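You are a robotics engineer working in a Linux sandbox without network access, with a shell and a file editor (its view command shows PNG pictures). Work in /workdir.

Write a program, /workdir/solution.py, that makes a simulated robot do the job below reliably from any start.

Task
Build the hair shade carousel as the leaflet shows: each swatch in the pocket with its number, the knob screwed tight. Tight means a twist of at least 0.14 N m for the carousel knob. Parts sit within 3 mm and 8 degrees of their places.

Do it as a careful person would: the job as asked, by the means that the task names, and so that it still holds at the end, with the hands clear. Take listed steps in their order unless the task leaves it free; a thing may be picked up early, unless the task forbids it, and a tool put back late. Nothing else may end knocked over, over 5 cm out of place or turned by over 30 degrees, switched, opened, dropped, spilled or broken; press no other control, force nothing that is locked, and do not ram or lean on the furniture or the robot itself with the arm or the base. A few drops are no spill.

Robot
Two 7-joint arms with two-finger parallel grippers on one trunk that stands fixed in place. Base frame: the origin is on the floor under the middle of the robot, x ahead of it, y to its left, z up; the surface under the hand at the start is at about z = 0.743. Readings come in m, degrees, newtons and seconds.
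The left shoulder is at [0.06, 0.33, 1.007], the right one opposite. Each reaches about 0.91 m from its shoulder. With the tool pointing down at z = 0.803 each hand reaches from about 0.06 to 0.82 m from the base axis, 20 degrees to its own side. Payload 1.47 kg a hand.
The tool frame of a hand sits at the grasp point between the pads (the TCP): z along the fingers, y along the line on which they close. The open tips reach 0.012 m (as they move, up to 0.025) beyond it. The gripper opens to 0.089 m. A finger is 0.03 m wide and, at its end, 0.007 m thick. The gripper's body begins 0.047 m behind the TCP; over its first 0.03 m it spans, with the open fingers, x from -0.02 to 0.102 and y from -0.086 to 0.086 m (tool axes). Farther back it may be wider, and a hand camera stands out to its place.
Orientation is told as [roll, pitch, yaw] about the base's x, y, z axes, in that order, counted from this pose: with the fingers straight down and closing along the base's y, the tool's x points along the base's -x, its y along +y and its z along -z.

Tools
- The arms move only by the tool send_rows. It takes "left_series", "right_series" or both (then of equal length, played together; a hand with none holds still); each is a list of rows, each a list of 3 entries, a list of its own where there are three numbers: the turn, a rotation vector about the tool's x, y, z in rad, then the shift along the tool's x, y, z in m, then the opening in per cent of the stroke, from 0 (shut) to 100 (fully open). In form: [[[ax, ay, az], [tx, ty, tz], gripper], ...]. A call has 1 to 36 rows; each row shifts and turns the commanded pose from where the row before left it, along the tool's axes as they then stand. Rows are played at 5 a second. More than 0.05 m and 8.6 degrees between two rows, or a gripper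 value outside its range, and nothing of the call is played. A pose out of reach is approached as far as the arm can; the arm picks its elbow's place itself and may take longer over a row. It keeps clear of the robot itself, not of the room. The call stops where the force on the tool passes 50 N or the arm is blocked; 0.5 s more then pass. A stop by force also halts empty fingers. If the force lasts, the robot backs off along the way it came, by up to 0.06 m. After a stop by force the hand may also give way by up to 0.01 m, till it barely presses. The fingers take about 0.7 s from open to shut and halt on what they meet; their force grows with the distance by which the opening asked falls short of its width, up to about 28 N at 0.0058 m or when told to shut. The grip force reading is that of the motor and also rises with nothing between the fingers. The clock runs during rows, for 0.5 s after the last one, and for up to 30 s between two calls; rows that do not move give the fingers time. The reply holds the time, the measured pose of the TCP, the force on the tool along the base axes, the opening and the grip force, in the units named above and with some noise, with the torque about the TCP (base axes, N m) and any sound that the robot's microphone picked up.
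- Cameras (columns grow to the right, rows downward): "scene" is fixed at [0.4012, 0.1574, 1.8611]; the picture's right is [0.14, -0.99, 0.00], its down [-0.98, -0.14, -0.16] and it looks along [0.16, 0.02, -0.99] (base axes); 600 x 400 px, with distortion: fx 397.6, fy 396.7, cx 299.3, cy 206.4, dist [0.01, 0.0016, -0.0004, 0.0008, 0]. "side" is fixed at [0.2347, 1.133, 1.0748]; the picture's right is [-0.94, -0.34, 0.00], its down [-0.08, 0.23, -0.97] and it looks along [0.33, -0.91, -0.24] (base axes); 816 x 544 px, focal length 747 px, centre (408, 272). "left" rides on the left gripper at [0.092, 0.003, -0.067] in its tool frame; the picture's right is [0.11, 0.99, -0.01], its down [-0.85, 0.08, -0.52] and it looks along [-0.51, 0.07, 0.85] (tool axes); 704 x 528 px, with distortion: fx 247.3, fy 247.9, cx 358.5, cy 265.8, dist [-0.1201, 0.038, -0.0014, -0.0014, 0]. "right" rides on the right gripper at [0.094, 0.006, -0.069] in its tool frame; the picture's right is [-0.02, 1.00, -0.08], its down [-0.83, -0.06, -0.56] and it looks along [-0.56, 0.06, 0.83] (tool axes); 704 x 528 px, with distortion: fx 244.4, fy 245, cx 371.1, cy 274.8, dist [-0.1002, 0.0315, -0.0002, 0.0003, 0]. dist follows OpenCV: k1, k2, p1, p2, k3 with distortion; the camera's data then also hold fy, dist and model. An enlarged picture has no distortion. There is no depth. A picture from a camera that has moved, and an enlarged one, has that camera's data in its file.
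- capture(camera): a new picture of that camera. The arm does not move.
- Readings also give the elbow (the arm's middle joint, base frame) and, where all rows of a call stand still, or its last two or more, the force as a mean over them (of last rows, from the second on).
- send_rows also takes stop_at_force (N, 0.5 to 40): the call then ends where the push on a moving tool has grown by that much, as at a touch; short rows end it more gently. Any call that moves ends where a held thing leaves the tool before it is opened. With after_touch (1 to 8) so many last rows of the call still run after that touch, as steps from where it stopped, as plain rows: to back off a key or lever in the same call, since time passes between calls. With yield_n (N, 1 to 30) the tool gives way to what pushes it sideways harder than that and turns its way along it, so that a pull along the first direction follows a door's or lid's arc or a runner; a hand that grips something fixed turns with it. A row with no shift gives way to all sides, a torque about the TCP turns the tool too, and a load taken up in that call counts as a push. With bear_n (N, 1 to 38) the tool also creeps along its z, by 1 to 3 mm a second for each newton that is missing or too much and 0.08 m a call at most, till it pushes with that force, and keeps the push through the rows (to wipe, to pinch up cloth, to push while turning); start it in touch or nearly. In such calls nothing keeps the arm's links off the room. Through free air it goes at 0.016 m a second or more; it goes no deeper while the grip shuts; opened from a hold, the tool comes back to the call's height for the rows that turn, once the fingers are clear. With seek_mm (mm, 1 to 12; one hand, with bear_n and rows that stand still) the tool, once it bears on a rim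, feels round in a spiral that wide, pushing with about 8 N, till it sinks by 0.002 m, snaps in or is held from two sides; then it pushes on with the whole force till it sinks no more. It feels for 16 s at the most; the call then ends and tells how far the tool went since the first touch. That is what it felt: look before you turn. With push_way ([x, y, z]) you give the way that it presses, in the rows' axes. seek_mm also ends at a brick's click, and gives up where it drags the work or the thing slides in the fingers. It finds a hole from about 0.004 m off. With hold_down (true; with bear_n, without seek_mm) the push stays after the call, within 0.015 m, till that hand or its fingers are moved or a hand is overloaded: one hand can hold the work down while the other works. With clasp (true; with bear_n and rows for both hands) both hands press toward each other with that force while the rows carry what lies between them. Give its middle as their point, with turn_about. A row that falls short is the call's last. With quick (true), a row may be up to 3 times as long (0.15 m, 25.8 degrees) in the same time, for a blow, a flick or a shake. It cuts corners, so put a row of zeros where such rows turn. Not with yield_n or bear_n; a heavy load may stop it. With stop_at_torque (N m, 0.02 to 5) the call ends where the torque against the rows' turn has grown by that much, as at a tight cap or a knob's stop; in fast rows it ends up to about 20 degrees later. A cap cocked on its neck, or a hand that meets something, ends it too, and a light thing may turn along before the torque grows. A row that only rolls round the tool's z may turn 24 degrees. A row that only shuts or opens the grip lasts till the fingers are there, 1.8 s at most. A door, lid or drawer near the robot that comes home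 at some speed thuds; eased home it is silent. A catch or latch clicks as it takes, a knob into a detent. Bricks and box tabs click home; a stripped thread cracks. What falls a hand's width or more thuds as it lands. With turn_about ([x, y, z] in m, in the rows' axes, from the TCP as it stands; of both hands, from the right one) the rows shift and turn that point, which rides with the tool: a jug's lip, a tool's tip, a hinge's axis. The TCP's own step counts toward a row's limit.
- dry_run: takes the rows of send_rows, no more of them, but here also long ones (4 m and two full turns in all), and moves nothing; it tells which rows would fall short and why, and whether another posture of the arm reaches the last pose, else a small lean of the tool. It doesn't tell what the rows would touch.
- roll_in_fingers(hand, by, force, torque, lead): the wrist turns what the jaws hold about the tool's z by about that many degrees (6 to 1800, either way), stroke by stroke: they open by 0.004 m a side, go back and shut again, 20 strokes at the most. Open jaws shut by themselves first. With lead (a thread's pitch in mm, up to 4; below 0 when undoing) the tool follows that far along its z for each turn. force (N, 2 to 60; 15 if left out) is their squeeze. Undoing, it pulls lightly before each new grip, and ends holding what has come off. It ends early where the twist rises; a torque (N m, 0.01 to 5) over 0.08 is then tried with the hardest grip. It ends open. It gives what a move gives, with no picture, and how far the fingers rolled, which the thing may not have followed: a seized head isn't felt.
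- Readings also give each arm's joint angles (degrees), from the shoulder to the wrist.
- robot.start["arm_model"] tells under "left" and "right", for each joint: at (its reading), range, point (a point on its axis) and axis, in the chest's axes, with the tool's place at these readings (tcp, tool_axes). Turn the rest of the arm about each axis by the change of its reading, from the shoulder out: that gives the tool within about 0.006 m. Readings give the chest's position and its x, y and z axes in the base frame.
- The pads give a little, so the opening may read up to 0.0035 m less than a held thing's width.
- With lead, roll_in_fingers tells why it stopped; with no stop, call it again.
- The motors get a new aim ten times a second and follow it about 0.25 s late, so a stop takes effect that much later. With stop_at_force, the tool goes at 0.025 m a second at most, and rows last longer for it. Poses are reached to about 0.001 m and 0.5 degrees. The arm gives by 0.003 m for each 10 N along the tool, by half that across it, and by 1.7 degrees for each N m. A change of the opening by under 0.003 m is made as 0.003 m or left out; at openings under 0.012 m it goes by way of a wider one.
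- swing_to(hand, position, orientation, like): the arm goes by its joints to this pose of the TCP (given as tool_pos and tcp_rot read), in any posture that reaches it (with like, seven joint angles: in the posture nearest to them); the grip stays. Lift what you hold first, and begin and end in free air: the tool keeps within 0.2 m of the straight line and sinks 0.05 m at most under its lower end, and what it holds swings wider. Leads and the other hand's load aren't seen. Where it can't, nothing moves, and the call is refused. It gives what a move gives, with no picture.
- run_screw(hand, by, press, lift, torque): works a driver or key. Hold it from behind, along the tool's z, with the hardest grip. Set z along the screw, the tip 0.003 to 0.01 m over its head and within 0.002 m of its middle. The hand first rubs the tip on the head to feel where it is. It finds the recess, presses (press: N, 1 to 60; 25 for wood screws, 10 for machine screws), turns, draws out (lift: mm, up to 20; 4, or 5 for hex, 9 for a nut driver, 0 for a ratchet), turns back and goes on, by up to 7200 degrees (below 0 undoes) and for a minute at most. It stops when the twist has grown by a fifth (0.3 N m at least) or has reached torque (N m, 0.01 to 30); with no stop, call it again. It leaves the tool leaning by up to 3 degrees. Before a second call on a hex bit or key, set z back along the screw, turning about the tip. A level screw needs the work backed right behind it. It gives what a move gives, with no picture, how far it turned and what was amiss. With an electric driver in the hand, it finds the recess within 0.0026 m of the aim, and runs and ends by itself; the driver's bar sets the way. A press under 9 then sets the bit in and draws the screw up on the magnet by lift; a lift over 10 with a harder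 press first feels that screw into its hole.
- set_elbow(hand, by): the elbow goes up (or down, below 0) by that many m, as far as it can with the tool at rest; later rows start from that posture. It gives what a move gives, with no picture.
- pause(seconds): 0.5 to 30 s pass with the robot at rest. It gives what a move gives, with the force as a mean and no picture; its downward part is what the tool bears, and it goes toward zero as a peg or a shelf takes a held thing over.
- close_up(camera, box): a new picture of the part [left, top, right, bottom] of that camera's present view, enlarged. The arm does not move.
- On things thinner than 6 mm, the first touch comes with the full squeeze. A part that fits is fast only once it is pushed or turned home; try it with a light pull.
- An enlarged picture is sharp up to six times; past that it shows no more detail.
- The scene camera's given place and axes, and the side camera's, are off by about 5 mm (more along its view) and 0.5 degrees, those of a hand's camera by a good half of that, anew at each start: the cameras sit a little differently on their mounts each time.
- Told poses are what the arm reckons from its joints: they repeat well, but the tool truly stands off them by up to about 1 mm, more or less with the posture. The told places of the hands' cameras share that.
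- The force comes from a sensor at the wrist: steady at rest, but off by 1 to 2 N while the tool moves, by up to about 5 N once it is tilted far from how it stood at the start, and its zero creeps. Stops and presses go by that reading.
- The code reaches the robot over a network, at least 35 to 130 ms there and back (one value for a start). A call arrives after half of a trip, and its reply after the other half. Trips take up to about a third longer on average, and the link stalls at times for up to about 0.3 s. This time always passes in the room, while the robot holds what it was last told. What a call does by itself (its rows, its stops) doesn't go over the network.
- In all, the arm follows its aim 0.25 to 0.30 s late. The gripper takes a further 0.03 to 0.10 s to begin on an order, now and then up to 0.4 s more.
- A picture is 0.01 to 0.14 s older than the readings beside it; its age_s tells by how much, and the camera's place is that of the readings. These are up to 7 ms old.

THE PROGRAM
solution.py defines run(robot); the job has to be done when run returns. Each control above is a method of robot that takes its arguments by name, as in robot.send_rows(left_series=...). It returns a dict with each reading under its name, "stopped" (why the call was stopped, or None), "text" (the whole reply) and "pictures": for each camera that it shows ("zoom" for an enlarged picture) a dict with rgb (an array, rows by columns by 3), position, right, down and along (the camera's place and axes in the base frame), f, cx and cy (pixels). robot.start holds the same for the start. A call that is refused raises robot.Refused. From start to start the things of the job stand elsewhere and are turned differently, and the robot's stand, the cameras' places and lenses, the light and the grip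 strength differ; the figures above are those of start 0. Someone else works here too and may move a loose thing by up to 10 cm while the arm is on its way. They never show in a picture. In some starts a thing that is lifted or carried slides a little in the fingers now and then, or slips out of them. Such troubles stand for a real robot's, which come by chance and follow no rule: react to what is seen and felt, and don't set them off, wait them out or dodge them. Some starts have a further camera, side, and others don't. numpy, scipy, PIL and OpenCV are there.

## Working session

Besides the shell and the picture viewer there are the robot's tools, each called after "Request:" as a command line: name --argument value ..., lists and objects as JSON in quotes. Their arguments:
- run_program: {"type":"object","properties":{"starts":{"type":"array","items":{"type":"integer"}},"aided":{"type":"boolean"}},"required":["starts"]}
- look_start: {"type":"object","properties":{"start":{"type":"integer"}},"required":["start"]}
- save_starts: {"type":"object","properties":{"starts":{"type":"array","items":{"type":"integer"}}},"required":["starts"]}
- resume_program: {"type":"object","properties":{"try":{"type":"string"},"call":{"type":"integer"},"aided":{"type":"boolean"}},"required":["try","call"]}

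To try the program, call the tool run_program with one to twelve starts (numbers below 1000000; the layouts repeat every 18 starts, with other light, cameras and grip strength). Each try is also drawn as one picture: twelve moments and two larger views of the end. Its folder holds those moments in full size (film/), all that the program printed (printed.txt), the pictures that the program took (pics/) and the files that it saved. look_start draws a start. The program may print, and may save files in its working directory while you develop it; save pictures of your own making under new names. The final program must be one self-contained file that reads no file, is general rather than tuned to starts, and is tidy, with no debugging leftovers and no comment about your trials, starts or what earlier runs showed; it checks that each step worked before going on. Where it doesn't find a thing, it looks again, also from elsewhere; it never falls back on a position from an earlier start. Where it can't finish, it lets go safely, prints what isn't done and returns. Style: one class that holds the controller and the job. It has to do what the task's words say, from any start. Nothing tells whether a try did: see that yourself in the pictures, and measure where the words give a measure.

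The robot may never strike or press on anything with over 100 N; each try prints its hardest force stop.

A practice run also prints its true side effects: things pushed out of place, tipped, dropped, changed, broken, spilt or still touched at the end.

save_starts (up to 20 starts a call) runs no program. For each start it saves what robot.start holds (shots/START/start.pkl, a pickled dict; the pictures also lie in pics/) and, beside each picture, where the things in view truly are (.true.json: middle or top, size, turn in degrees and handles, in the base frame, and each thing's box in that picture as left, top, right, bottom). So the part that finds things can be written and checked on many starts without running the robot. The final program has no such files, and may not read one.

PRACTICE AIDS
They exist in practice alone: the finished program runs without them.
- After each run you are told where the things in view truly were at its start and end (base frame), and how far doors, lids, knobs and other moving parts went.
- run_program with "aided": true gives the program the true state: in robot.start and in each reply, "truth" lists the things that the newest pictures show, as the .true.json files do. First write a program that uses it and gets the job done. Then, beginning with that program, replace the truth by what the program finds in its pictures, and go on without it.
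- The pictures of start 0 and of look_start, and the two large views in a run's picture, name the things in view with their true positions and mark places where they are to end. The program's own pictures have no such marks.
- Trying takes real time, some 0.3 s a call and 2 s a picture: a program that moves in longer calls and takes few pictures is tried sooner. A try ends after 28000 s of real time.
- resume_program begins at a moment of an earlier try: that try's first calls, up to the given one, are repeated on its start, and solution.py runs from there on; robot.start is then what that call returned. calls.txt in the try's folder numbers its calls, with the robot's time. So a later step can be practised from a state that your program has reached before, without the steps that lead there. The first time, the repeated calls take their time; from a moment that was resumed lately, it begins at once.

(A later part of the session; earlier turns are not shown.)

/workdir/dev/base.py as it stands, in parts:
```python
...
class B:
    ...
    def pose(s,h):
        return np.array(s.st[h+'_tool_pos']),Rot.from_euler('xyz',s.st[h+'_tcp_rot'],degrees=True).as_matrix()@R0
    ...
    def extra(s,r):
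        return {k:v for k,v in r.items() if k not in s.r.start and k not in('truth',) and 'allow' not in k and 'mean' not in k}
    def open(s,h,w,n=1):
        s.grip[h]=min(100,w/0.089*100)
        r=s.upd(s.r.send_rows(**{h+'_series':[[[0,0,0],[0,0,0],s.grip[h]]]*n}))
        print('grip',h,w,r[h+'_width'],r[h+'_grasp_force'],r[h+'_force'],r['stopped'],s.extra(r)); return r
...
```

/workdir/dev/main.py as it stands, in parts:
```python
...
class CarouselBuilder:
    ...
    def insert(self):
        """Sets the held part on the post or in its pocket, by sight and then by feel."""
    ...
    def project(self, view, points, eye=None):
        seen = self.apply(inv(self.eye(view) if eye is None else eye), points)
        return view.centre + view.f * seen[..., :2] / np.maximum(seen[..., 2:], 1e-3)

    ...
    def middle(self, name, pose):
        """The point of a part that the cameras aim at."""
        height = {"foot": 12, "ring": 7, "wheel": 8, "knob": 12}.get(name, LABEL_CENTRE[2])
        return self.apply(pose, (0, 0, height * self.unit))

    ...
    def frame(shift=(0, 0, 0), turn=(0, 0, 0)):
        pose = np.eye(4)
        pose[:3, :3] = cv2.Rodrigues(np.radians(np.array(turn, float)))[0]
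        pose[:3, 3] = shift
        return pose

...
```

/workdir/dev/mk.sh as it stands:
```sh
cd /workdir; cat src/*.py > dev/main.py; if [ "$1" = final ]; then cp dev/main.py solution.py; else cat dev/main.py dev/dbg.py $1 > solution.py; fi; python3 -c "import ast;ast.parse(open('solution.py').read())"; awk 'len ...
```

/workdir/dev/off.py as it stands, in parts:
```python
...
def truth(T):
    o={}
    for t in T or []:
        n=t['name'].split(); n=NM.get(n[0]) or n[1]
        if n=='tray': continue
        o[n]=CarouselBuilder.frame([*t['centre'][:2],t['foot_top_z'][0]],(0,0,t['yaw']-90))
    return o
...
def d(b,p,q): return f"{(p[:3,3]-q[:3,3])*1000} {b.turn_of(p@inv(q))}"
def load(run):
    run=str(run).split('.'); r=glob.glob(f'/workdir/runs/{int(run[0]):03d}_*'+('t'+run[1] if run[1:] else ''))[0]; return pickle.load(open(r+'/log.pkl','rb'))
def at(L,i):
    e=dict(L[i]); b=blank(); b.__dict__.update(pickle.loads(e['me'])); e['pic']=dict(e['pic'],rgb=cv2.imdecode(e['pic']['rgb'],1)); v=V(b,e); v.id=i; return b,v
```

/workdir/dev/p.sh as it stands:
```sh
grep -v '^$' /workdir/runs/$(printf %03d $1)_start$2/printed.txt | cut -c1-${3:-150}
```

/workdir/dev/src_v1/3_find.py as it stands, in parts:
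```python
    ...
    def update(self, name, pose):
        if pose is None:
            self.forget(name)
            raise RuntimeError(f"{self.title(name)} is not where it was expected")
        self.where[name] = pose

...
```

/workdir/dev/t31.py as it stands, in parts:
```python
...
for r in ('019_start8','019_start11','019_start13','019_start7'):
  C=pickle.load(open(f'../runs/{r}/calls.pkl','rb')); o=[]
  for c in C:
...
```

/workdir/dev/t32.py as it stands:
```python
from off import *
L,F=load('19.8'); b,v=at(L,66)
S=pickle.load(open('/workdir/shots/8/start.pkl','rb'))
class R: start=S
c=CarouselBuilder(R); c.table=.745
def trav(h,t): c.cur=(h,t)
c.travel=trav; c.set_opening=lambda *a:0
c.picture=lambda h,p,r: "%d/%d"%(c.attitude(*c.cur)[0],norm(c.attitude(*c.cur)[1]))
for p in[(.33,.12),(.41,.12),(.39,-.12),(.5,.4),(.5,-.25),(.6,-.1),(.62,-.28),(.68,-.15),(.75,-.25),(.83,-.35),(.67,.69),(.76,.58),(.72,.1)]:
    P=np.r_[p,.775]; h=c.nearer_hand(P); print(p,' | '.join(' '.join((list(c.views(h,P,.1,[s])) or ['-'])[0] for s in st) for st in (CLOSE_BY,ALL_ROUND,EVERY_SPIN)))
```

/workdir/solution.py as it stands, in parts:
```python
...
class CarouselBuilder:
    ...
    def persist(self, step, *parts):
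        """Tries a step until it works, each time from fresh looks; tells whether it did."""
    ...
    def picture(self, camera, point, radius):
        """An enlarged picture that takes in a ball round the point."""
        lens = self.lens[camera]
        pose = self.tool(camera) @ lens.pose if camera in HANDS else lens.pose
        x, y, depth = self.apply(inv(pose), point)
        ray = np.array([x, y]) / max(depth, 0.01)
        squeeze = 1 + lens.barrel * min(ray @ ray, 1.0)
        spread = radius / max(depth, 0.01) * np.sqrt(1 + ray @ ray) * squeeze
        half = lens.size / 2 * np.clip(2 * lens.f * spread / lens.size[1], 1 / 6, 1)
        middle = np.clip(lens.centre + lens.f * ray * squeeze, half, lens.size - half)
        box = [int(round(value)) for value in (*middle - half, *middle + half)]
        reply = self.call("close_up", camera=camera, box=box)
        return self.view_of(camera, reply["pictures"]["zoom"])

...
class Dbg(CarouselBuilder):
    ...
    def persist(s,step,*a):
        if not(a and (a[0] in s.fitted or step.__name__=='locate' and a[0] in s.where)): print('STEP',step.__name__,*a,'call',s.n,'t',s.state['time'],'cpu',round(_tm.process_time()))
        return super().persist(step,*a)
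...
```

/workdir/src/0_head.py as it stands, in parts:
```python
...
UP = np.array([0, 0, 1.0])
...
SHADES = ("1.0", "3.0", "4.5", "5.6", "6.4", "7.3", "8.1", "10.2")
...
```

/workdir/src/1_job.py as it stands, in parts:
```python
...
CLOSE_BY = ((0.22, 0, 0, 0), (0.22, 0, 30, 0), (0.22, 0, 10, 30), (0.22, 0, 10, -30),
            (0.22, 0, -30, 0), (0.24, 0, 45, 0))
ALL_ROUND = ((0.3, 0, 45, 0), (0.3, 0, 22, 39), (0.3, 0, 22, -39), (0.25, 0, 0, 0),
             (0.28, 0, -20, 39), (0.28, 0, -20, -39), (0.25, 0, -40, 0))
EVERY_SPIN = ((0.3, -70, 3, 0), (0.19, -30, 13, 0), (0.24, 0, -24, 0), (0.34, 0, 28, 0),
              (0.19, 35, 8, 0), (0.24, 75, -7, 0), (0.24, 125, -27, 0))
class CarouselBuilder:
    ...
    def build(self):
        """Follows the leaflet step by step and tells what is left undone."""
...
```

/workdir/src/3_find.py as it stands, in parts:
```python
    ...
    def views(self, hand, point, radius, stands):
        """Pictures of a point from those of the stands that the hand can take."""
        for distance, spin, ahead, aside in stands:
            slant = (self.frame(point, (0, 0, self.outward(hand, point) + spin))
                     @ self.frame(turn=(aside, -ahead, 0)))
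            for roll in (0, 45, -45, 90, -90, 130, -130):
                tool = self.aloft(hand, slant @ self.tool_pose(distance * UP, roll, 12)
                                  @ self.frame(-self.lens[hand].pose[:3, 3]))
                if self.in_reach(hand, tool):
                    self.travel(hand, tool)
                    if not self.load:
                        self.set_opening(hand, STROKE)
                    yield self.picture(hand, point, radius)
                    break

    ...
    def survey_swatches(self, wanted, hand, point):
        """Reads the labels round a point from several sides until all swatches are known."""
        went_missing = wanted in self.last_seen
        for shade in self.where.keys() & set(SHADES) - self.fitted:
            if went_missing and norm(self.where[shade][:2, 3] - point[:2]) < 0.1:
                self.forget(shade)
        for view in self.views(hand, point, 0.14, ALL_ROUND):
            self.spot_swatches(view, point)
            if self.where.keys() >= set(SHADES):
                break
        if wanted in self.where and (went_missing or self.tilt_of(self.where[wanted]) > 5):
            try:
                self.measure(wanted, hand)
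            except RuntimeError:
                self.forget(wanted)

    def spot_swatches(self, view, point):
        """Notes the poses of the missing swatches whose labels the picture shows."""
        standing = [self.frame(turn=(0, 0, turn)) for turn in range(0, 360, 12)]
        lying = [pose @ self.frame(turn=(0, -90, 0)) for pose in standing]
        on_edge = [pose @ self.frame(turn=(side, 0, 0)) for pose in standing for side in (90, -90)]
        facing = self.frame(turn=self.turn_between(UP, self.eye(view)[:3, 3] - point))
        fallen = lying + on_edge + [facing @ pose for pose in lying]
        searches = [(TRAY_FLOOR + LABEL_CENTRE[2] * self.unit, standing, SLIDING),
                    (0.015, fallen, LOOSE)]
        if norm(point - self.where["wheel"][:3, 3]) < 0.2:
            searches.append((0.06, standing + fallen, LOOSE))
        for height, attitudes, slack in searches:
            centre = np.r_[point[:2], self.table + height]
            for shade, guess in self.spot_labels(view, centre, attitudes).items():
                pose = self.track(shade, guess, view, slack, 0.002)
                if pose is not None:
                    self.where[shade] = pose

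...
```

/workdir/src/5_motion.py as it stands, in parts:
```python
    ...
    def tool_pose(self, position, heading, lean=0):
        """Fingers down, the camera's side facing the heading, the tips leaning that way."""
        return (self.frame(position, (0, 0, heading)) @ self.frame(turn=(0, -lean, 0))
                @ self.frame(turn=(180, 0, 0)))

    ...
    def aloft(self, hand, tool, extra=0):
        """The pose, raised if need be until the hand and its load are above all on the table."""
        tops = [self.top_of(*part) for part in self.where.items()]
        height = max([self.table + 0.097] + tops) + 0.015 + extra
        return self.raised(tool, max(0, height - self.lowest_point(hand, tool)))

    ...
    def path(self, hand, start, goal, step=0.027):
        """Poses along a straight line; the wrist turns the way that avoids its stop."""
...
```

```bash
cd /workdir && python3 - <<'E'
import sys; sys.path.insert(0,'dev'); from rep import *
rep("""            for roll in (0, 45, -45, 90, -90, 130, -130):
                tool = self.aloft(hand, slant @ self.tool_pose(distance * UP, roll, 12)
""","""            for (roll, lean), way in product(((0, 12), (45, 12), (90, 12), (122, 24)), (1, -1)):
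                tool = self.aloft(hand, slant @ self.tool_pose(distance * UP, way * roll, lean)
""")
rep("""ALL_ROUND = ((0.3, 0, 45, 0), (0.3, 0, 22, 39), (0.3, 0, 22, -39), (0.25, 0, 0, 0),
             (0.28, 0, -20, 39), (0.28, 0, -20, -39), (0.25, 0, -40, 0))
""","""ALL_ROUND = ((0.27, 0, 38, 0), (0.28, 0, 24, 35), (0.28, 0, 24, -35), (0.25, 0, 0, 0),
             (0.23, 0, -30, 0), (0.26, 0, -18, 39), (0.26, 0, -18, -39))
""")
rep("(0.22, 0, -30, 0), (0.24, 0, 45, 0))","(0.22, 0, -30, 0), (0.22, 0, 42, 0))")
rep("""        standing = [self.frame(turn=(0, 0, turn)) for turn in range(0, 360, 12)]
        lying = [pose @ self.frame(turn=(0, -90, 0)) for pose in standing]
        on_edge = [pose @ self.frame(turn=(side, 0, 0)) for pose in standing for side in (90, -90)]
""","""        standing = [self.frame(turn=(0, 0, turn)) for turn in range(0, 360, 6)]
        lying = [pose @ self.frame(turn=(0, -90, 0)) for pose in standing[::2]]
        on_edge = [pose @ self.frame(turn=(0, 0, side)) for pose in lying for side in (90, -90)]
""")
rep("self.views(hand, point, 0.14, ALL_ROUND)","self.views(hand, point, 0.15, ALL_ROUND)")
E
sh dev/mk.sh; cd dev; python3 t32.py; cat > t33.py <<'E'
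from off import *
rows=[]
for r in ['18.1','18.4']+[f'19.{i}' for i in (7,8,10,11,12,13)]:
    L,F=load(r); ids=[i for i,e in enumerate(L) if e['by']=='survey_swatches'][:3]
    for i in ids:
        b,v=at(L,i); T=truth(L[i]['truth'])
        for s in SHADES: b.where.pop(s,None)
        eye=b.eye(v); P=np.mean([T[s][:3,3] for s in SHADES if s in T],0); t=time.time()
        b.spot_swatches(v,P+.025*UP); t=time.time()-t
        for s in SHADES:
            if s not in T: continue
            m=b.middle(s,T[s]); w=eye[:3,3]-m; f=abs(w@T[s][:3,0])/norm(w); px=b.project(v,m)
            if (px>25).all() and (px<v.size-25).all(): rows.append((f,s in b.where))
            if s in b.where and norm(b.where[s][:3,3]-T[s][:3,3])>.006: print('BAD',r,i,s,d(b,b.where[s],T[s]))
    print(r,round(t,1))
rows=np.array(rows)
for a in np.arange(.1,.8,.05):
    k=(rows[:,0]>=a)&(rows[:,0]<a+.05); print(round(a,2),int(rows[k,1].sum()),k.sum(),end=' ; ')
E
python3 t33.py
```

```text
1616 dev/main.py
(0.33, 0.12) 54/11 -135/25 -90/20 -65/42 0/17 - | - -109/18 -76/54 0/11 0/17 -34/31 -15/39 | -83/14 -90/23 0/11 -110/30 94/18 83/4 124/14
(0.41, 0.12) 0/11 134/25 -44/28 -8/37 0/17 136/34 | 136/31 -83/33 -70/54 0/11 0/17 12/39 -12/39 | -81/14 -88/23 0/11 -106/30 43/19 82/4 124/14
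(0.39, -0.12) 0/11 134/25 9/37 43/28 0/17 - | 137/31 71/54 110/18 0/11 0/17 13/39 -13/39 | -81/14 -88/23 0/11 107/30 43/19 82/4 123/14
(0.5, 0.4) 0/11 103/32 6/37 -7/37 0/17 136/34 | 135/31 13/50 -14/50 0/11 0/17 10/39 -10/39 | -80/14 -37/24 0/11 105/30 42/19 81/4 124/14
(0.5, -0.25) 0/11 103/32 7/37 -7/37 0/17 136/34 | 135/31 14/50 -14/50 0/11 0/17 10/39 -11/39 | -80/14 -37/24 0/11 105/30 42/19 81/4 123/14
(0.6, -0.1) 0/11 100/32 4/37 -4/37 0/17 134/34 | 133/31 8/50 -8/50 0/11 0/17 7/39 -7/39 | -77/14 -35/24 0/11 53/37 40/19 79/4 124/14
(0.62, -0.28) 0/11 101/32 4/37 -4/37 0/17 134/34 | 134/31 9/50 -9/50 0/11 0/17 7/39 -7/39 | -78/14 -35/24 0/11 54/37 40/19 79/4 124/14
(0.68, -0.15) 0/11 100/32 3/37 -3/37 - 133/34 | 133/31 7/50 -7/50 0/11 - - - | -77/14 -34/24 - 52/37 39/19 79/4 124/14
(0.75, -0.25) 0/11 99/32 2/37 -3/37 - 133/34 | 132/31 6/50 -6/50 0/11 - - - | -76/14 -34/24 - 52/37 39/19 79/4 124/14
(0.83, -0.35) 0/11 98/32 2/37 -2/37 - 133/34 | 132/31 5/50 -5/50 0/11 - - - | -28/14 -33/24 - 51/37 38/19 31/8 82/20
(0.67, 0.69) 0/11 99/32 2/37 -2/37 - 133/34 | 132/31 5/50 -6/50 0/11 - - - | -76/14 -34/24 - 52/37 39/19 31/8 124/14
(0.76, 0.58) 0/11 99/32 2/37 -2/37 - 133/34 | 132/31 5/50 -5/50 0/11 - - - | -28/14 -34/24 - 52/37 39/19 31/8 82/20
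(0.72, 0.1) 0/11 99/32 2/37 -2/37 - 133/34 | 132/31 6/50 -6/50 0/11 - - - | -76/14 -34/24 - 52/37 39/19 79/4 124/14
18.1 3.3
18.4 4.0
19.7 4.4
19.8 5.1
19.10 4.9
19.11 4.6
BAD 19.12 56 10.2 [-1.38  5.3  -3.55] [ -0.06   0.02 178.78]
19.12 5.1
BAD 19.13 52 8.1 [ 4.92 -2.4   5.29] [-0.   -0.03 -1.85]
19.13 4.5
0.1 0 10 ; 0.15 0 12 ; 0.2 0 15 ; 0.25 4 13 ; 0.3 6 9 ; 0.35 7 8 ; 0.4 15 16 ; 0.45 12 13 ; 0.5 5 5 ; 0.55 11 16 ; 0.6 8 11 ; 0.65 6 6 ; 0.7 11 18 ; 0.75 5 8 ; 
```

```bash
cd /workdir && cat > dev/res.py <<'E'
# res.py RUN.START [SNAP 'code'] : build solution.py that goes on from a saved controller state
import sys,pickle,base64,zlib,os
r,s=sys.argv[1].split('.'); d=f'/workdir/runs/{int(r):03d}_start{s}'
S=pickle.load(open(d+'/snaps.pkl','rb')); C=pickle.load(open(d+'/calls.pkl','rb'))
if len(sys.argv)<3: print(list(S)); sys.exit()
n=int(sys.argv[2]); code=sys.argv[3].replace('\n','\n    ')
open('/tmp/extra.py','w').write(f'''
def _rest(b):
    for _ in range(3):
        for step, shade in product((b.locate, b.install), SHADES):
            if shade not in b.given_up: b.persist(step, shade)
        b.persist(b.inspect)
        if b.fitted >= set(SHADES): break
    b.persist(b.clear_hands); print('is built' if b.fitted >= set(SHADES) else 'Not done',b.fitted)
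def _go(b):
    import base64,zlib
    global _LIM
    b.__dict__.update(_pk.loads(zlib.decompress(base64.b64decode({base64.b64encode(zlib.compress(S[n]))!r}))))
    {code}
''')
os.system('sh /workdir/dev/mk.sh /tmp/extra.py')
print('resume at call',max(c[0] for c in C if c[0]<=n and c[1]!='close_up'))
E
python3 dev/res.py 19.8 245 "b.persist(b.install,'1.0'); print(b.state['right_joint angles'])"; sed -n 244,247p runs/019_start8/calls.txt | cut -c1-100
```

```text
1616 dev/main.py
resume at call 244
244 670.6 s send_rows
245 670.7 s close_up
246 677.6 s send_rows
247 682.0 s send_rows
```

Request:
resume_program --try "019_start8" --call 244 --aided true

```text
start 8: the program ran to its end; ended at 728 s after 27 calls; force stops 0; side effects: none; picture: runs/020_start8/film.png
truly, at the start (base frame, m): carousel foot middle [0.661, 0.29, 0.785], turned 96.0 degrees; bearing ring middle [0.533, 0.625, 0.755], turned 61.0 degrees; shade wheel middle [0.671, 0.689, 0.767], turned -119.0 degrees; black hair swatch middle [0.591, 0.029, 0.79], turned 55.0 degrees; brown hair swatch middle [0.556, 0.094, 0.79], turned 62.0 degrees; purple hair swatch middle [0.552, -0.046, 0.79], turned -115.0 degrees; red hair swatch middle [0.68, 0.019, 0.79], turned -105.0 degrees; orange hair swatch middle [0.71, -0.008, 0.79], turned -131.0 degrees; gold hair swatch middle [0.686, -0.136, 0.79], turned 75.0 degrees; beige hair swatch middle [0.501, 0.008, 0.79], turned 47.0 degrees; cream hair swatch middle [0.629, -0.037, 0.79], turned -109.0 degrees; carousel knob middle [0.585, 0.536, 0.761], turned -66.0 degrees; swatch tray middle [0.625, -0.01, 0.755], turned -116.0 degrees
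truly, at the end (base frame, m): carousel foot middle [0.372, 0.141, 0.785], turned 65.0 degrees; bearing ring middle [0.371, 0.141, 0.774], turned 4.0 degrees; shade wheel middle [0.372, 0.141, 0.795], turned 164.0 degrees; black hair swatch middle [0.388, 0.198, 0.824], turned 165.0 degrees; brown hair swatch middle [0.556, 0.094, 0.79], turned 62.0 degrees; purple hair swatch middle [0.552, -0.046, 0.79], turned -115.0 degrees; red hair swatch middle [0.68, 0.019, 0.79], turned -105.0 degrees; orange hair swatch middle [0.71, -0.008, 0.79], turned -131.0 degrees; gold hair swatch middle [0.686, -0.136, 0.79], turned 75.0 degrees; beige hair swatch middle [0.501, 0.008, 0.79], turned 47.0 degrees; cream hair swatch middle [0.629, -0.037, 0.79], turned -109.0 degrees; carousel knob middle [0.372, 0.141, 0.823], turned -77.0 degrees; swatch tray middle [0.625, -0.01, 0.755], turned -116.0 degrees
```

```bash
cd /workdir && sh dev/p.sh 20 8 | grep -v 'left 0.0'; python3 - <<'E'
import pickle
for c in pickle.load(open('runs/020_start8/calls.pkl','rb'))[:8]:
    d=c[3]
    if c[1]!='close_up': print(c[0],c[1][:5],d['right_tool_pos'],d['right_tcp_rot'],[round(x) for x in d['right_joint angles']],[round(x,2) for x in d['right_elbow']])
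E
```

```text
STEP install 1.0 call 3 t 670.6 cpu 1
  plan 1.0 right spin -68 lean 0 [ 0.  -0.  62.9]
  fit 1.0 v[0] look_again q0.96 [590.7  30.4 750.9] tilt 0.2 ERR [-0.4  1.3  0.5] ttilt 0
  fit 1.0 v[1] sight_load q0.99 [387.7 198.6 857.7] tilt 0.3 ERR [-0.4  1.5  1.3] ttilt 0
  fit wheel v[2] sight_carousel q0.84 [371.7 141.3 778.1] tilt 0.1 ERR [-0.3  0.3 -0.5] ttilt 0
  fit wheel v[3] sight_carousel q0.90 [371.4 141.3 777.9] tilt 0.2 ERR [-0.6  0.2 -0.7] ttilt 0
  fit 1.0 v[4] look_again q0.97 [387.6 199.4 785.2] tilt 0.0 ERR [-0.4  1.4  0.8] ttilt 0
[18.7, 49.2, 60.9, 79.9, -43.2, 75.7, 6.6]
4 send_ [0.6524, -0.1876, 0.9041] [-44.5, 29.0, -170.7] [121, -54, -108, 112, 0, 30, -26] [0.23, -0.51, 1.17]
5 send_ [0.5897, 0.03, 0.8832] [-0.4, -0.1, 145.8] [175, -58, -113, 75, -53, 79, 94] [0.32, -0.3, 1.14]
6 send_ [0.281, -0.6409, 1.0501] [-0.2, -0.2, 125.6] [48, -73, -53, 116, -56, 113, 52] [-0.09, -0.56, 1.12]
7 swing [0.2801, -0.64, 1.0499] [0.1, 0.0, 125.5] [-53, -19, -2, 123, -1, 77, 0] [0.03, -0.29, 1.3]
8 send_ [0.5915, 0.0305, 0.8839] [-0.1, -0.2, 145.6] [7, 45, 41, 75, -29, 70, 84] [0.29, -0.27, 1.19]
9 send_ [0.5896, 0.0313, 0.8651] [0.3, 0.2, 146.1] [8, 46, 40, 77, -30, 68, 84] [0.29, -0.26, 1.18]
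10 send_ [0.5894, 0.0309, 0.8622] [0.2, 0.2, 146.1] [7, 47, 42, 77, -32, 68, 85] [0.3, -0.27, 1.18]
```

```bash
cd /workdir && cat > dev/x_drop.py <<'E'
def _go(b):
    global _LIM
    _LIM=380
    g=np.random.default_rng(int(abs(b.lens['scene'].pose[0,3])*1e6))
    for n in [*g.choice(SHADES,3,replace=False),'knob']: _DROP[str(n)]=[g.uniform(.08,1)]
    print(_DROP); b.build()
E
sh dev/mk.sh dev/x_drop.py
```

```text
1616 dev/main.py
```

Request:
run_program --starts '[18,20,21,23]' --aided true

```text
start 18: the program ran to its end; ended at 3854 s after 1144 calls; force stops 0; side effects: none; picture: runs/021_start18/film.png
truly, at the start (base frame, m): carousel foot middle [0.56, 0.232, 0.781], turned 13.0 degrees; bearing ring middle [0.532, 0.614, 0.753], turned -144.0 degrees; shade wheel middle [0.672, 0.587, 0.764], turned -171.0 degrees; black hair swatch middle [0.599, -0.182, 0.786], turned 102.0 degrees; brown hair swatch middle [0.523, -0.051, 0.786], turned -75.0 degrees; purple hair swatch middle [0.61, -0.017, 0.786], turned 84.0 degrees; red hair swatch middle [0.564, -0.092, 0.786], turned 99.0 degrees; orange hair swatch middle [0.62, -0.114, 0.786], turned 122.0 degrees; gold hair swatch middle [0.681, -0.048, 0.786], turned 99.0 degrees; beige hair swatch middle [0.52, -0.144, 0.786], turned 95.0 degrees; cream hair swatch middle [0.727, -0.128, 0.786], turned 104.0 degrees; carousel knob middle [0.595, 0.495, 0.758], turned 15.0 degrees; swatch tray middle [0.615, -0.087, 0.752], turned -78.0 degrees
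truly, at the end (base frame, m): carousel foot middle [0.4, 0.131, 0.781], turned -17.0 degrees; bearing ring middle [0.399, 0.131, 0.77], turned 153.0 degrees; shade wheel middle [0.4, 0.13, 0.791], turned 150.0 degrees; black hair swatch middle [0.429, 0.18, 0.819], turned 149.0 degrees; brown hair swatch middle [0.385, 0.186, 0.819], turned 15.0 degrees; purple hair swatch middle [0.349, 0.159, 0.819], turned 60.0 degrees; red hair swatch middle [0.344, 0.115, 0.819], turned 105.0 degrees; orange hair swatch middle [0.523, -0.041, 0.768], turned 169.0 degrees; gold hair swatch middle [0.681, -0.048, 0.786], turned 99.0 degrees; beige hair swatch middle [0.52, -0.144, 0.786], turned 95.0 degrees; cream hair swatch middle [0.727, -0.128, 0.786], turned 104.0 degrees; carousel knob middle [0.4, 0.131, 0.818], turned -143.0 degrees; swatch tray middle [0.615, -0.087, 0.752], turned -78.0 degrees

start 20: the program ran to its end; ended at 3228 s after 1014 calls; force stops 0; side effects: none; picture: runs/021_start20/film.png
truly, at the start (base frame, m): carousel foot middle [0.682, 0.179, 0.774], turned 61.0 degrees; bearing ring middle [0.664, 0.617, 0.744], turned -105.0 degrees; shade wheel middle [0.74, 0.508, 0.756], turned 29.0 degrees; black hair swatch middle [0.752, -0.14, 0.779], turned 100.0 degrees; brown hair swatch middle [0.824, -0.196, 0.779], turned -75.0 degrees; purple hair swatch middle [0.595, -0.163, 0.779], turned 104.0 degrees; red hair swatch middle [0.66, -0.113, 0.779], turned -74.0 degrees; orange hair swatch middle [0.69, -0.194, 0.779], turned 100.0 degrees; gold hair swatch middle [0.584, -0.076, 0.779], turned -70.0 degrees; beige hair swatch middle [0.72, -0.068, 0.779], turned 98.0 degrees; cream hair swatch middle [0.787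, -0.102, 0.779], turned -71.0 degrees; carousel knob middle [0.605, 0.544, 0.75], turned 75.0 degrees
truly, at the end (base frame, m): carousel foot middle [0.439, 0.121, 0.774], turned 29.0 degrees; bearing ring middle [0.44, 0.121, 0.763], turned -107.0 degrees; shade wheel middle [0.439, 0.121, 0.785], turned 1.0 degrees; black hair swatch middle [0.441, 0.059, 0.814], turned -179.0 degrees; brown hair swatch middle [0.484, 0.078, 0.814], turned 46.0 degrees; purple hair swatch middle [0.501, 0.122, 0.814], turned 91.0 degrees; red hair swatch middle [0.619, -0.066, 0.753], turned 108.0 degrees; orange hair swatch middle [0.438, 0.181, 0.814], turned -179.0 degrees; gold hair swatch middle [0.395, 0.162, 0.814], turned -133.0 degrees; beige hair swatch middle [0.378, 0.119, 0.814], turned 91.0 degrees; cream hair swatch middle [0.397, 0.076, 0.814], turned -43.0 degrees; carousel knob middle [0.439, 0.121, 0.813], turned 127.0 degrees

start 21: the program ran to its end; ended at 1824 s after 704 calls; force stops 0; side effects: none; picture: runs/021_start21/film.png
truly, at the start (base frame, m): carousel foot middle [0.628, 0.09, 0.775], turned 27.0 degrees; bearing ring middle [0.551, 0.506, 0.743], turned -124.0 degrees; shade wheel middle [0.645, 0.406, 0.756], turned -53.0 degrees; black hair swatch middle [0.663, -0.185, 0.781], turned 91.0 degrees; brown hair swatch middle [0.655, -0.1, 0.781], turned -84.0 degrees; purple hair swatch middle [0.606, -0.255, 0.781], turned 90.0 degrees; red hair swatch middle [0.591, -0.165, 0.781], turned -76.0 degrees; orange hair swatch middle [0.524, -0.219, 0.781], turned -102.0 degrees; gold hair swatch middle [0.727, -0.16, 0.781], turned 98.0 degrees; beige hair swatch middle [0.529, -0.079, 0.781], turned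 82.0 degrees; cream hair swatch middle [0.741, -0.256, 0.781], turned -90.0 degrees; carousel knob middle [0.515, 0.396, 0.75], turned -172.0 degrees; swatch tray middle [0.643, -0.178, 0.743], turned -90.0 degrees
truly, at the end (base frame, m): carousel foot middle [0.409, 0.121, 0.775], turned 27.0 degrees; bearing ring middle [0.409, 0.121, 0.763], turned -135.0 degrees; shade wheel middle [0.409, 0.12, 0.786], turned -94.0 degrees; black hair swatch middle [0.345, 0.124, 0.817], turned 86.0 degrees; brown hair swatch middle [0.36, 0.078, 0.817], turned -49.0 degrees; purple hair swatch middle [0.405, 0.056, 0.817], turned 176.0 degrees; red hair swatch middle [0.451, 0.072, 0.817], turned 41.0 degrees; orange hair swatch middle [0.473, 0.116, 0.817], turned -94.0 degrees; gold hair swatch middle [0.457, 0.163, 0.817], turned 131.0 degrees; beige hair swatch middle [0.412, 0.184, 0.817], turned 176.0 degrees; cream hair swatch middle [0.366, 0.168, 0.817], turned 41.0 degrees; carousel knob middle [0.409, 0.121, 0.816], turned 127.0 degrees

start 23: the program ran to its end; ended at 3754 s after 1203 calls; force stops 0; side effects: none; picture: runs/021_start23/film.png
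truly, at the start (base frame, m): carousel foot middle [0.667, 0.086, 0.784], turned 55.0 degrees; bearing ring middle [0.641, 0.41, 0.752], turned 17.0 degrees; shade wheel middle [0.792, 0.418, 0.764], turned -147.0 degrees; black hair swatch middle [0.603, -0.248, 0.789], turned -97.0 degrees; brown hair swatch middle [0.577, -0.156, 0.789], turned 107.0 degrees; purple hair swatch middle [0.722, -0.243, 0.789], turned 88.0 degrees; red hair swatch middle [0.776, -0.317, 0.789], turned -87.0 degrees; orange hair swatch middle [0.773, -0.204, 0.789], turned -97.0 degrees; gold hair swatch middle [0.655, -0.29, 0.789], turned -93.0 degrees; beige hair swatch middle [0.706, -0.159, 0.789], turned -82.0 degrees; cream hair swatch middle [0.674, -0.18, 0.789], turned -81.0 degrees; carousel knob middle [0.677, 0.329, 0.758], turned -43.0 degrees; swatch tray middle [0.693, -0.216, 0.752], turned -92.0 degrees
truly, at the end (base frame, m): carousel foot middle [0.454, 0.121, 0.784], turned 53.0 degrees; bearing ring middle [0.454, 0.121, 0.772], turned -25.0 degrees; shade wheel middle [0.454, 0.121, 0.794], turned -179.0 degrees; black hair swatch middle [0.453, 0.184, 0.824], turned 1.0 degrees; brown hair swatch middle [0.409, 0.165, 0.824], turned -134.0 degrees; purple hair swatch middle [0.392, 0.12, 0.824], turned 91.0 degrees; red hair swatch middle [0.41, 0.077, 0.824], turned -44.0 degrees; orange hair swatch middle [0.804, -0.213, 0.762], turned 11.0 degrees; gold hair swatch middle [0.498, 0.078, 0.824], turned 46.0 degrees; beige hair swatch middle [0.516, 0.122, 0.824], turned -90.0 degrees; cream hair swatch middle [0.497, 0.166, 0.824], turned -44.0 degrees; carousel knob middle [0.454, 0.121, 0.823], turned -88.0 degrees
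```

```bash
cd /workdir; cat > dev/q.sh <<'E'
# q.sh RUN START : short story of a run
grep -E 'STEP|Setback|Not done|is built|ABORT|CRASH|Error|!!|FORCED|plan |best|look_again' /workdir/runs/$(printf %03d $1)_start$2/printed.txt | sed -E 's/ v\[([0-9]+)[^]]*\]/ v\1/; s/ +/ /g; s/Setback/SB/; s/ t [0-9.]+ cpu.*//; s/is not where it was expected/NOTTHERE/; s/out of reach, approached as far as the arm can//' | awk '/^STEP/{if(f)printf "%s",b; b="";f=0} /SB|ABORT|CRASH|Not done/{f=1} {b=b $0 "\n"} END{if(f)printf "%s",b}' | cut -c1-${3:-110}
E
sh dev/q.sh 21 21; sh dev/q.sh 21 20 | head -70
```

```text
STEP screw_on knob call 108
 fit knob v32 best0 q0.98 [515. 396. 738.3] tilt 0.0 ERR [-0. -0. -0.3] ttilt 0
 fit knob v32 best1 q0.99 [514.7 395.8 738.4] tilt 0.7 ERR [-0.2 -0.1 -0.2] ttilt 0
 plan knob left spin 0 lean 0 [ 0. 0. 28.7]
 fit knob v34 look_again q1.00 [514.8 395.9 738.6] tilt 0.0 ERR [-0.2 -0.1 -0. ] ttilt 0
 FORCED DROP knob [514.8 395.9 858.9]
 !! 129 heard thud
SB: the knob slipped out of the fingers
 fit knob v37 best0 q0.98 [514.6 395.4 738.8] tilt 0.0 ERR [-0.4 0.4 0.2] ttilt 0
 fit knob v37 best1 q0.98 [514.6 395.4 738.9] tilt 0.1 ERR [-0.4 0.4 0.3] ttilt 0
 plan knob left spin 0 lean 0 [ 0. 0. 28.7]
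 fit knob v39 look_again q0.98 [514.6 395.4 738.6] tilt 0.0 ERR [-0.4 0.4 0. ] ttilt 0
 fit knob v43 best0 q0.99 [409.7 120.9 811.6] tilt 0.0 ERR [-0.3 -0.1 0. ] ttilt 0
 fit knob v43 best1 q1.00 [409.6 121. 811.7] tilt 0.5 ERR [-0.3 -0. 0.1] ttilt 0
 fit knob v45 best0 q1.00 [408.7 120.8 804.9] tilt 0.0 ERR [-0.3 -0.2 0.3] ttilt 0
 fit knob v45 best1 q0.99 [408.6 121. 804.9] tilt 0.7 ERR [-0.3 -0.2 0.3] ttilt 0
STEP install 3.0 call 278
 plan 3.0 right spin -14 lean 0 [ 7. -0. 67.3]
 fit 3.0 v64 look_again q0.98 [ 655.1 -100.5 739.9] tilt 0.3 ERR [ 0.3 -0.4 1.4] ttilt 0
 FORCED DROP 3.0 [ 648.4 -101.1 944.7]
 !! 289 heard thud
SB: swatch 3.0 slipped out of the fingers
 fit 3.0 v67 best0 q0.83 [546.3 -57.1 751.5] tilt 101.7 ERR [-0.4 0.8 0.9] ttilt 100
 fit 3.0 v67 best1 q0.93 [546.1 -57.2 749.7] tilt 99.7 ERR [-1.1 0.7 0.5] ttilt 100
 plan 3.0 left spin -12 lean 15 [21.8 -0. 53.2]
 fit 3.0 v72 look_again q0.98 [546.1 -56.2 750.4] tilt 100.9 ERR [-0.8 1.7 0.4] ttilt 100
 fit 3.0 v74 best0 q0.90 [ 380.9 -142.6 740.3] tilt 92.9 ERR [-0.2 -1.3 0.1] ttilt 92
 plan 3.0 right spin 42 lean 0 [20. 0.4 28. ]
 fit 3.0 v79 look_again q0.97 [ 381.3 -142.5 741.1] tilt 92.9 ERR [ 0.2 -1.2 1. ] ttilt 92
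 fit 3.0 v81 best0 q0.92 [342.2 -33.8 741. ] tilt 93.4 ERR [-0.9 -0.5 0.5] ttilt 92
 plan 3.0 left spin 95 lean 42 [24. 0. 33.4]
 fit 3.0 v86 look_again q0.95 [342.2 -33.5 741.1] tilt 94.5 ERR [-0.9 -0.1 -0.3] ttilt 92
 fit 3.0 v92 look_again q0.99 [361.8 77.2 775.8] tilt 0.7 ERR [-0.6 -0.2 1.3] ttilt 0
STEP install 4.5 call 395
 plan 4.5 right spin -7 lean 0 [ 7. 0. 67.3]
 fit 4.5 v93 look_again q0.92 [ 606.1 -256.4 739.4] tilt 0.3 ERR [ 0.2 -1.3 0.9] ttilt 0
 FORCED DROP 4.5 [475.7 -59.2 942.5]
 !! 407 heard thud
SB: swatch 4.5 slipped out of the fingers
 fit 4.5 v97 best0 q0.95 [497.7 -41.6 739. ] tilt 91.7 ERR [ 0.8 0.9 -0.3] ttilt 92
 plan 4.5 left spin -81 lean 42 [23.8 0.3 34.1]
 fit 4.5 v102 look_again q0.95 [497.2 -41.3 740.6] tilt 94.0 ERR [ 0.2 1.2 -0.4] ttilt 92
 fit 4.5 v106 look_again q0.99 [407.1 56.6 776. ] tilt 0.4 ERR [0.1 0.2 1.5] ttilt 0
STEP install 8.1 call 513
 plan 8.1 right spin 57 lean 0 [18.6 7.3 28.8]
 fit 8.1 v122 look_again q0.92 [511.5 -88.7 747.7] tilt 90.3 ERR [ 0.6 -1.9 0.5] ttilt 90
SB: the fingers met something on the way to swatch 8.1
 fit 8.1 v126 best0 q0.92 [511.2 -88.8 747.6] tilt 90.3 ERR [-0.6 -2. 0.3] ttilt 90
 plan 8.1 right spin 62 lean 0 [18.6 7.3 62.1]
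 fit 8.1 v131 look_again q0.89 [511.2 -88.5 748.3] tilt 90.5 ERR [-0.5 -1.7 0.9] ttilt 90
 fit 8.1 v133 best0 q0.74 [355.5 -93.2 740.7] tilt 93.4 ERR [-0.5 -0.9 0.1] ttilt 92
 fit 8.1 v133 best1 q0.91 [355.5 -93.5 740.7] tilt 92.3 ERR [-0.5 -1.3 1. ] ttilt 92
 plan 8.1 left spin 116 lean 50 [22.9 -0.2 37.1]
 !! 570 left hand  row 21 (row 21: the arm would meet the robot's body; short by 0.009 m and 1.0 degrees)
 fit 8.1 v138 look_again q0.94 [355.7 -92.9 743. ] tilt 98.6 ERR [-0.1 -0.3 -1.4] ttilt 92
 fit 8.1 v142 look_again q1.00 [411.6 184.7 776. ] tilt 0.3 ERR [-0.3 1. 1.6] ttilt 0
STEP install 10.2 call 593
 plan 10.2 right spin -6 lean 0 [-7. -0. 67.3]
 fit 10.2 v143 look_again q0.92 [ 740.8 -256.8 739.2] tilt 0.4 ERR [-0. -0.6 0.7] ttilt 0
 FORCED DROP 10.2 [ 607.5 -100.1 943.8]
 !! 605 heard thud
SB: swatch 10.2 slipped out of the fingers
 fit 10.2 v146 best0 q0.93 [ 607.1 -131.9 757.6] tilt 101.7 ERR [ 0.5 -1.1 0. ] ttilt 102
 plan 10.2 right spin 136 lean 0 [19.5 1.6 25. ]
 fit 10.2 v151 look_again q0.93 [ 607.4 -131.7 757.7] tilt 102.2 ERR [ 0.7 -1. -0.3] ttilt 102
SB: the fingers met something on the way to swatch 10.2
 fit 10.2 v154 best0 q0.88 [ 608.1 -130.4 757.7] tilt 102.1 ERR [ 1. -1.5 -0.2] ttilt 102
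 fit 10.2 v154 best1 q0.93 [ 608.2 -130.2 757.6] tilt 101.7 ERR [ 1.1 -1.5 -0.1] ttilt 102
 plan 10.2 right spin -43 lean 15 [23.5 2. 62.5]
 fit 10.2 v159 look_again q0.94 [ 607.7 -130.1 756.9] tilt 101.2 ERR [ 0.6 -1.5 -0.4] ttilt 102
 fit 10.2 v161 best0 q0.89 [ 340. -107. 740.4] tilt 92.4 ERR [-0. -1.4 0.6] ttilt 92
 fit 10.2 v161 best1 q0.93 [ 339.9 -106.7 739.9] tilt 92.1 ERR [-0.2 -1.2 0.4] ttilt 92
 plan 10.2 right spin 64 lean 50 [23. -0.2 70.3]
 fit 10.2 v166 look_again q0.99 [ 340.3 -107.1 740.4] tilt 92.0 ERR [ 0.1 -1.5 1. ] ttilt 92
 fit 10.2 v170 look_again q0.99 [366.1 168.2 776.2] tilt 0.3 ERR [-0.1 0.4 1.7] ttilt 0
STEP screw_on knob call 102
 fit knob v31 best0 q1.00 [605.4 544.6 738.9] tilt 0.0 ERR [ 0.4 0.6 -0.2] ttilt 0
 fit knob v31 best1 q0.99 [605.4 544.4 739. ] tilt 0.7 ERR [ 0.4 0.5 -0.1] ttilt 0
 plan knob left spin 0 lean 0 [ 0. 0. 28.6]
 fit knob v33 look_again q0.99 [604.8 544.6 739.5] tilt 0.0 ERR [-0.2 0.6 0.4] ttilt 0
 FORCED DROP knob [604.8 544.6 837.1]
SB: the knob slipped out of the fingers
 fit knob v36 best0 q0.99 [605.5 544.6 739.4] tilt 0.0 ERR [0.5 0.6 0.3] ttilt 0
 fit knob v36 best1 q1.00 [605.5 544.6 739.4] tilt 0.2 ERR [0.5 0.6 0.3] ttilt 0
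 plan knob left spin 0 lean 0 [ 0. 0. 28.6]
 fit knob v38 look_again q0.99 [605.1 544.6 739.9] tilt 0.0 ERR [0.1 0.6 0.8] ttilt 0
 fit knob v42 best0 q0.99 [439. 121.2 810.4] tilt 0.0 ERR [-0. 0.2 0.3] ttilt 0
 fit knob v42 best1 q0.99 [438.8 121.3 810.5] tilt 0.5 ERR [-0.1 0.2 0.4] ttilt 0
 fit knob v44 best0 q0.98 [439.5 121.3 802.5] tilt 0.0 ERR [0.5 0.3 0.4] ttilt 0
 fit knob v44 best1 q0.98 [439.4 121.4 802.5] tilt 0.7 ERR [0.5 0.3 0.4] ttilt 0
STEP install 5.6 call 330
 plan 5.6 right spin -3 lean 0 [-7. -0. 63.7]
 fit 5.6 v76 look_again q0.96 [ 661.1 -112.4 739.3] tilt 0.3 ERR [1.2 0.4 0.4] ttilt 0
 FORCED DROP 5.6 [612. -24.1 933.2]
 !! 341 heard thud
SB: swatch 5.6 slipped out of the fingers
 fit 5.6 v109 best0 q0.81 [607.3 -29. 753.3] tilt 92.9 ERR [ 0.7 -1.2 -1.7] ttilt 93
 fit 5.6 v109 best1 q0.83 [607.4 -29.1 753.4] tilt 93.3 ERR [ 0.7 -1.2 -1.9] ttilt 93
 plan 5.6 left spin -36 lean 15 [ 0. 23.6 63. ]
 fit 5.6 v114 look_again q0.58 [608. -29.9 764.8] tilt 98.6 ERR [ 1.4 -1.6 5.8] ttilt 93
SB: swatch 5.6 NOTTHERE
 fit 5.6 v144 best0 q0.67 [606.4 -28.2 756.2] tilt 92.6 ERR [ 0.2 -0.2 1.4] ttilt 93
 fit 5.6 v144 best1 q0.66 [606.5 -28.2 756.1] tilt 92.4 ERR [ 0.1 -0.3 1.4] ttilt 93
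 !! 632 left hand  row 12 (row 12: the arm would meet the robot's body; short by 0.027 m and 4.0 degrees)
SB: swatch 5.6 is nowhere to be seen
STEP install 7.3 call 742
 plan 7.3 left spin 59 lean 0 [20.3 -0.6 27.1]
 fit 7.3 v256 look_again q0.50 [566.9 -82.6 755.4] tilt 79.6 ERR [ 19.6 8. -16.4] ttilt 0
SB: swatch 7.3 NOTTHERE
 fit 7.3 v265 best0 q0.97 [584.4 -74.5 739.8] tilt 0.0 ERR [0.4 1.5 1. ] ttilt 0
 plan 7.3 right spin -5 lean 0 [ 7. 0. 63.7]
 fit 7.3 v270 look_again q0.97 [584.7 -74.8 739.5] tilt 0.3 ERR [0.9 1.1 0.6] ttilt 0
 FORCED DROP 7.3 [403.4 150.7 935.2]
 !! 789 heard thud, thud
SB: swatch 7.3 slipped out of the fingers
 !! 795 left hand  row 15 (row 15: the arm would meet the robot's body; short by 0.023 m and 2.0 degrees)
 fit 7.3 v279 best0 q0.86 [311.6 163.1 741.9] tilt 94.3 ERR [ 0.9 1.2 -0.1] ttilt 92
 fit 7.3 v279 best1 q0.96 [311.8 163.2 742.5] tilt 94.8 ERR [1. 1.2 0.1] ttilt 92
 plan 7.3 left spin -92 lean 50 [23.6 0.1 65.9]
 fit 7.3 v283 look_again q0.99 [311.9 163.2 743. ] tilt 91.9 ERR [1. 1.4 2.6] ttilt 92
 fit 7.3 v292 best0 q0.57 [ 402.9 -120.4 741.3] tilt 93.2 ERR [-0. 0.3 0.1] ttilt 92
 fit 7.3 v292 best1 q0.91 [ 402.9 -120. 741.8] tilt 92.0 ERR [0. 0.6 1.4] ttilt 92
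 plan 7.3 left spin 97 lean 50 [-23.2 -0.1 67.1]
 fit 7.3 v297 look_again q1.00 [ 402. -121.7 743.3] tilt 92.0 ERR [-1.1 -0.7 2.9] ttilt 92
 fit 7.3 v300 best0 q0.78 [ 467.2 -219. 735.3] tilt 0.2 ERR [0.3 0.9 0.5] ttilt 0
 fit 7.3 v300 best1 q0.78 [ 467.2 -218.9 735.3] tilt 0.4 ERR [0.3 0.9 0.5] ttilt 0
 plan 7.3 right spin -7 lean 0 [-7. -0. 63.7]
 fit 7.3 v305 look_again q1.00 [ 467.9 -219.6 735.6] tilt 0.3 ERR [1.1 0.4 0.7] ttilt 0
 fit 7.3 v309 look_again q0.99 [394.7 164.6 774.5] tilt 0.2 ERR [-1.3 1.8 0.7] ttilt 0
STEP install 8.1 call 917
 plan 8.1 right spin -14 lean 10 [ 7.4 -0. 62.5]
 fit 8.1 v310 look_again q0.95 [720.9 -67.3 739.1] tilt 0.0 ERR [1. 0.7 0.3] ttilt 0
 FORCED DROP 8.1 [576.5 7.3 933.2]
 !! 928 heard thud
SB: swatch 8.1 slipped out of the fingers
 fit 8.1 v314 best0 q0.97 [583.4 7.9 735.2] tilt 0.0 ERR [-0.6 -0.1 0.3] ttilt 0
 plan 8.1 left spin 41 lean 0 [ 7. 0. 63.7]
 fit 8.1 v319 look_again q1.00 [584.7 8.1 737.4] tilt 0.1 ERR [0.8 0.1 2.6] ttilt 0
 fit 8.1 v323 look_again q1.00 [379.8 119.4 776.5] tilt 0.2 ERR [1.7 0.5 2.7] ttilt 0
STEP clear_hands call 1013
Not done: swatch 5.6 is not in its place
```

```bash
cd /workdir; for s in 18 23; do echo == $s; sh dev/q.sh 21 $s | grep -v 'knob v' | sed -n '/STEP install 6.4/,$p' | uniq -c | sed 's/^ *1 //' | head -34; done
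```

```text
== 18
STEP install 6.4 call 385
 plan 6.4 right spin 11 lean 0 [ 7. 0. 68.]
 fit 6.4 v92 look_again q0.98 [ 620.3 -113.8 748.5] tilt 0.1 ERR [0.4 0.3 0.9] ttilt 0
 FORCED DROP 6.4 [552.5 -69.5 940.9]
 !! 396 heard thud
SB: swatch 6.4 slipped out of the fingers
 fit 6.4 v121 best0 q0.23 [565.1 -60.4 734.3] tilt 0.0 ERR [ 42.1 -19.4 4.7] ttilt 69
 fit 6.4 v121 best1 q0.93 [555.5 -54.9 754.1] tilt 68.5 ERR [-0.4 -0.1 0.1] ttilt 69
 plan 6.4 right spin -54 lean 15 [ 1.5 19.9 40. ]
 fit 6.4 v126 look_again q0.79 [557.5 -55.9 756.6] tilt 68.4 ERR [ 1.6 -1. 2.8] ttilt 69
SB: swatch 6.4 NOTTHERE
 fit 6.4 v156 best0 q0.18 [565.1 -60.7 734.5] tilt 0.0 ERR [ 42.1 -19.8 4.9] ttilt 69
 fit 6.4 v156 best1 q0.89 [555.6 -55.1 754.5] tilt 68.9 ERR [-0.4 -0.2 0.3] ttilt 69
 plan 6.4 right spin -57 lean 15 [ 1.2 20. 69.8]
 fit 6.4 v161 look_again q0.77 [557.8 -56.1 759.3] tilt 70.1 ERR [ 1.6 -0.8 4.4] ttilt 69
SB: swatch 6.4 NOTTHERE
 fit 6.4 v191 best0 q0.26 [545. -46.3 739. ] tilt 0.1 ERR [22. -5.2 9.4] ttilt 69
 fit 6.4 v191 best1 q0.89 [555.5 -54.1 753.5] tilt 68.5 ERR [-0.8 -0.1 -0.4] ttilt 69
 plan 6.4 right spin -53 lean 15 [ 1.3 19.9 40. ]
 fit 6.4 v196 look_again q0.74 [557.9 -55.6 757. ] tilt 67.2 ERR [ 2.3 -0.8 3.8] ttilt 69
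SB: swatch 6.4 NOTTHERE
 fit 6.4 v232 best0 q0.21 [565. -60.8 737.8] tilt 0.0 ERR [ 42. -19.8 8.2] ttilt 69
 fit 6.4 v232 best1 q0.94 [555.4 -54.9 754.3] tilt 68.5 ERR [-0.6 -0.1 0.3] ttilt 69
 plan 6.4 left spin 17 lean 0 [ 1.4 19.1 70.2]
 fit 6.4 v237 look_again q0.59 [555.5 -54.9 755.3] tilt 65.3 ERR [ 0.4 -0.1 3.3] ttilt 69
SB: swatch 6.4 NOTTHERE
 fit 6.4 v267 best0 q0.20 [565. -60.9 737.9] tilt 0.0 ERR [ 42. -19.9 8.3] ttilt 69
 fit 6.4 v267 best1 q0.92 [555.4 -54.5 754. ] tilt 68.6 ERR [-0.6 0.1 -0. ] ttilt 69
 plan 6.4 right spin -56 lean 15 [ 1.5 19.9 63.3]
 fit 6.4 v272 look_again q0.72 [558.1 -56.1 759.1] tilt 70.8 ERR [ 1.7 -0.9 3.8] ttilt 69
SB: swatch 6.4 NOTTHERE
 fit 6.4 v302 best0 q0.24 [544.7 -46.2 739. ] tilt 0.0 ERR [21.7 -5.2 9.4] ttilt 69
 fit 6.4 v302 best1 q0.93 [555.5 -54.8 753.8] tilt 68.5 ERR [-0.4 0. -0.2] ttilt 69
 plan 6.4 left spin 16 lean 15 [ 1.9 23.9 34.4]
== 23
STEP install 6.4 call 339
 plan 6.4 right spin -17 lean 10 [ 7.4 -0. 64.1]
 fit 6.4 v78 look_again q0.99 [ 772.6 -202.5 747.8] tilt 0.2 ERR [-0.4 1.3 0.1] ttilt 0
 FORCED DROP 6.4 [ 765.2 -201.7 834.1]
SB: swatch 6.4 slipped out of the fingers
 fit 6.4 v84 best0 q0.68 [ 762.6 -218.8 755.3] tilt 82.2 ERR [ 0.3 0.3 -0.2] ttilt 84
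 fit 6.4 v84 best1 q0.70 [ 762.2 -220.4 757.2] tilt 85.7 ERR [-0. 0.6 -0.7] ttilt 84
 plan 6.4 right spin -4 lean 15 [ 16.7 -14.7 36.6]
 fit 6.4 v89 look_again q0.96 [ 762.4 -220. 756.6] tilt 84.1 ERR [ 0.2 0.5 -0.2] ttilt 84
SB: the fingers met something on the way to swatch 6.4
 fit 6.4 v95 best0 q0.80 [ 762. -219.9 756.9] tilt 84.3 ERR [-0.3 0.8 0. ] ttilt 84
 fit 6.4 v95 best1 q0.85 [ 761.8 -220.3 757.4] tilt 85.5 ERR [-0.3 0.7 -0.3] ttilt 84
 plan 6.4 right spin -2 lean 30 [ 18.3 -16. 62.1]
 fit 6.4 v100 look_again q0.96 [ 762.5 -219.9 756.7] tilt 83.9 ERR [0.2 0.5 0.1] ttilt 84
SB: swatch 6.4 slipped out of the fingers
SB: swatch 6.4 is nowhere to be seen
STEP install 7.3 call 707
 plan 7.3 right spin -7 lean 0 [ 0. -0. 65.4]
 fit 7.3 v231 look_again q0.94 [ 654.3 -289.5 748.2] tilt 0.3 ERR [-0.7 0.3 0.4] ttilt 0
 FORCED DROP 7.3 [ 654.3 -289.8 868.8]
SB: swatch 7.3 slipped out of the fingers
 fit 7.3 v240 best0 q0.76 [ 661.7 -283.4 773.9] tilt 103.0 ERR [-1.4 0.1 1.7] ttilt 100
 fit 7.3 v240 best1 q0.79 [ 661.9 -283.7 771. ] tilt 96.0 ERR [-2.1 -0.3 3.7] ttilt 100
 plan 7.3 right spin 26 lean 0 [19.6 -1.7 23.6]
 fit 7.3 v245 look_again q0.93 [ 661.8 -283.7 769.7] tilt 100.2 ERR [-1.7 -0.3 -0.6] ttilt 100
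 fit 7.3 v253 best0 q0.91 [ 452.7 -115. 750.4] tilt 93.2 ERR [-1.4 0.6 0. ] ttilt 92
 plan 7.3 left spin 109 lean 50 [23.2 0.3 68.1]
 !! 798 left hand  row 18 (row 18: the arm would meet the robot's body; short by 0.008 m and 0.0 degrees)
 fit 7.3 v258 look_again q0.98 [ 452.5 -115.6 750.4] tilt 95.7 ERR [-1.3 0. -1.7] ttilt 92
 !! 810 left hand  row 6 (row 6: the arm would meet the other arm; short by 0.001 m and 4.0 degrees)
 !! 814 left hand  row 34 (row 34: the arm would meet the other arm; short by 0.012 m and 3.0 degrees)
 !! 816 left hand  row 1 (row 1: the arm would meet the other arm; short by 0.005 m and 0.0 degrees)
 !! 817 left hand  row 1 (row 1: the arm would meet the other arm; short by 0.003 m and 0.0 degrees)
 !! 818 left hand  row 1 (row 1: the arm would meet the other arm; short by 0.014 m and 0.0 degrees)
```

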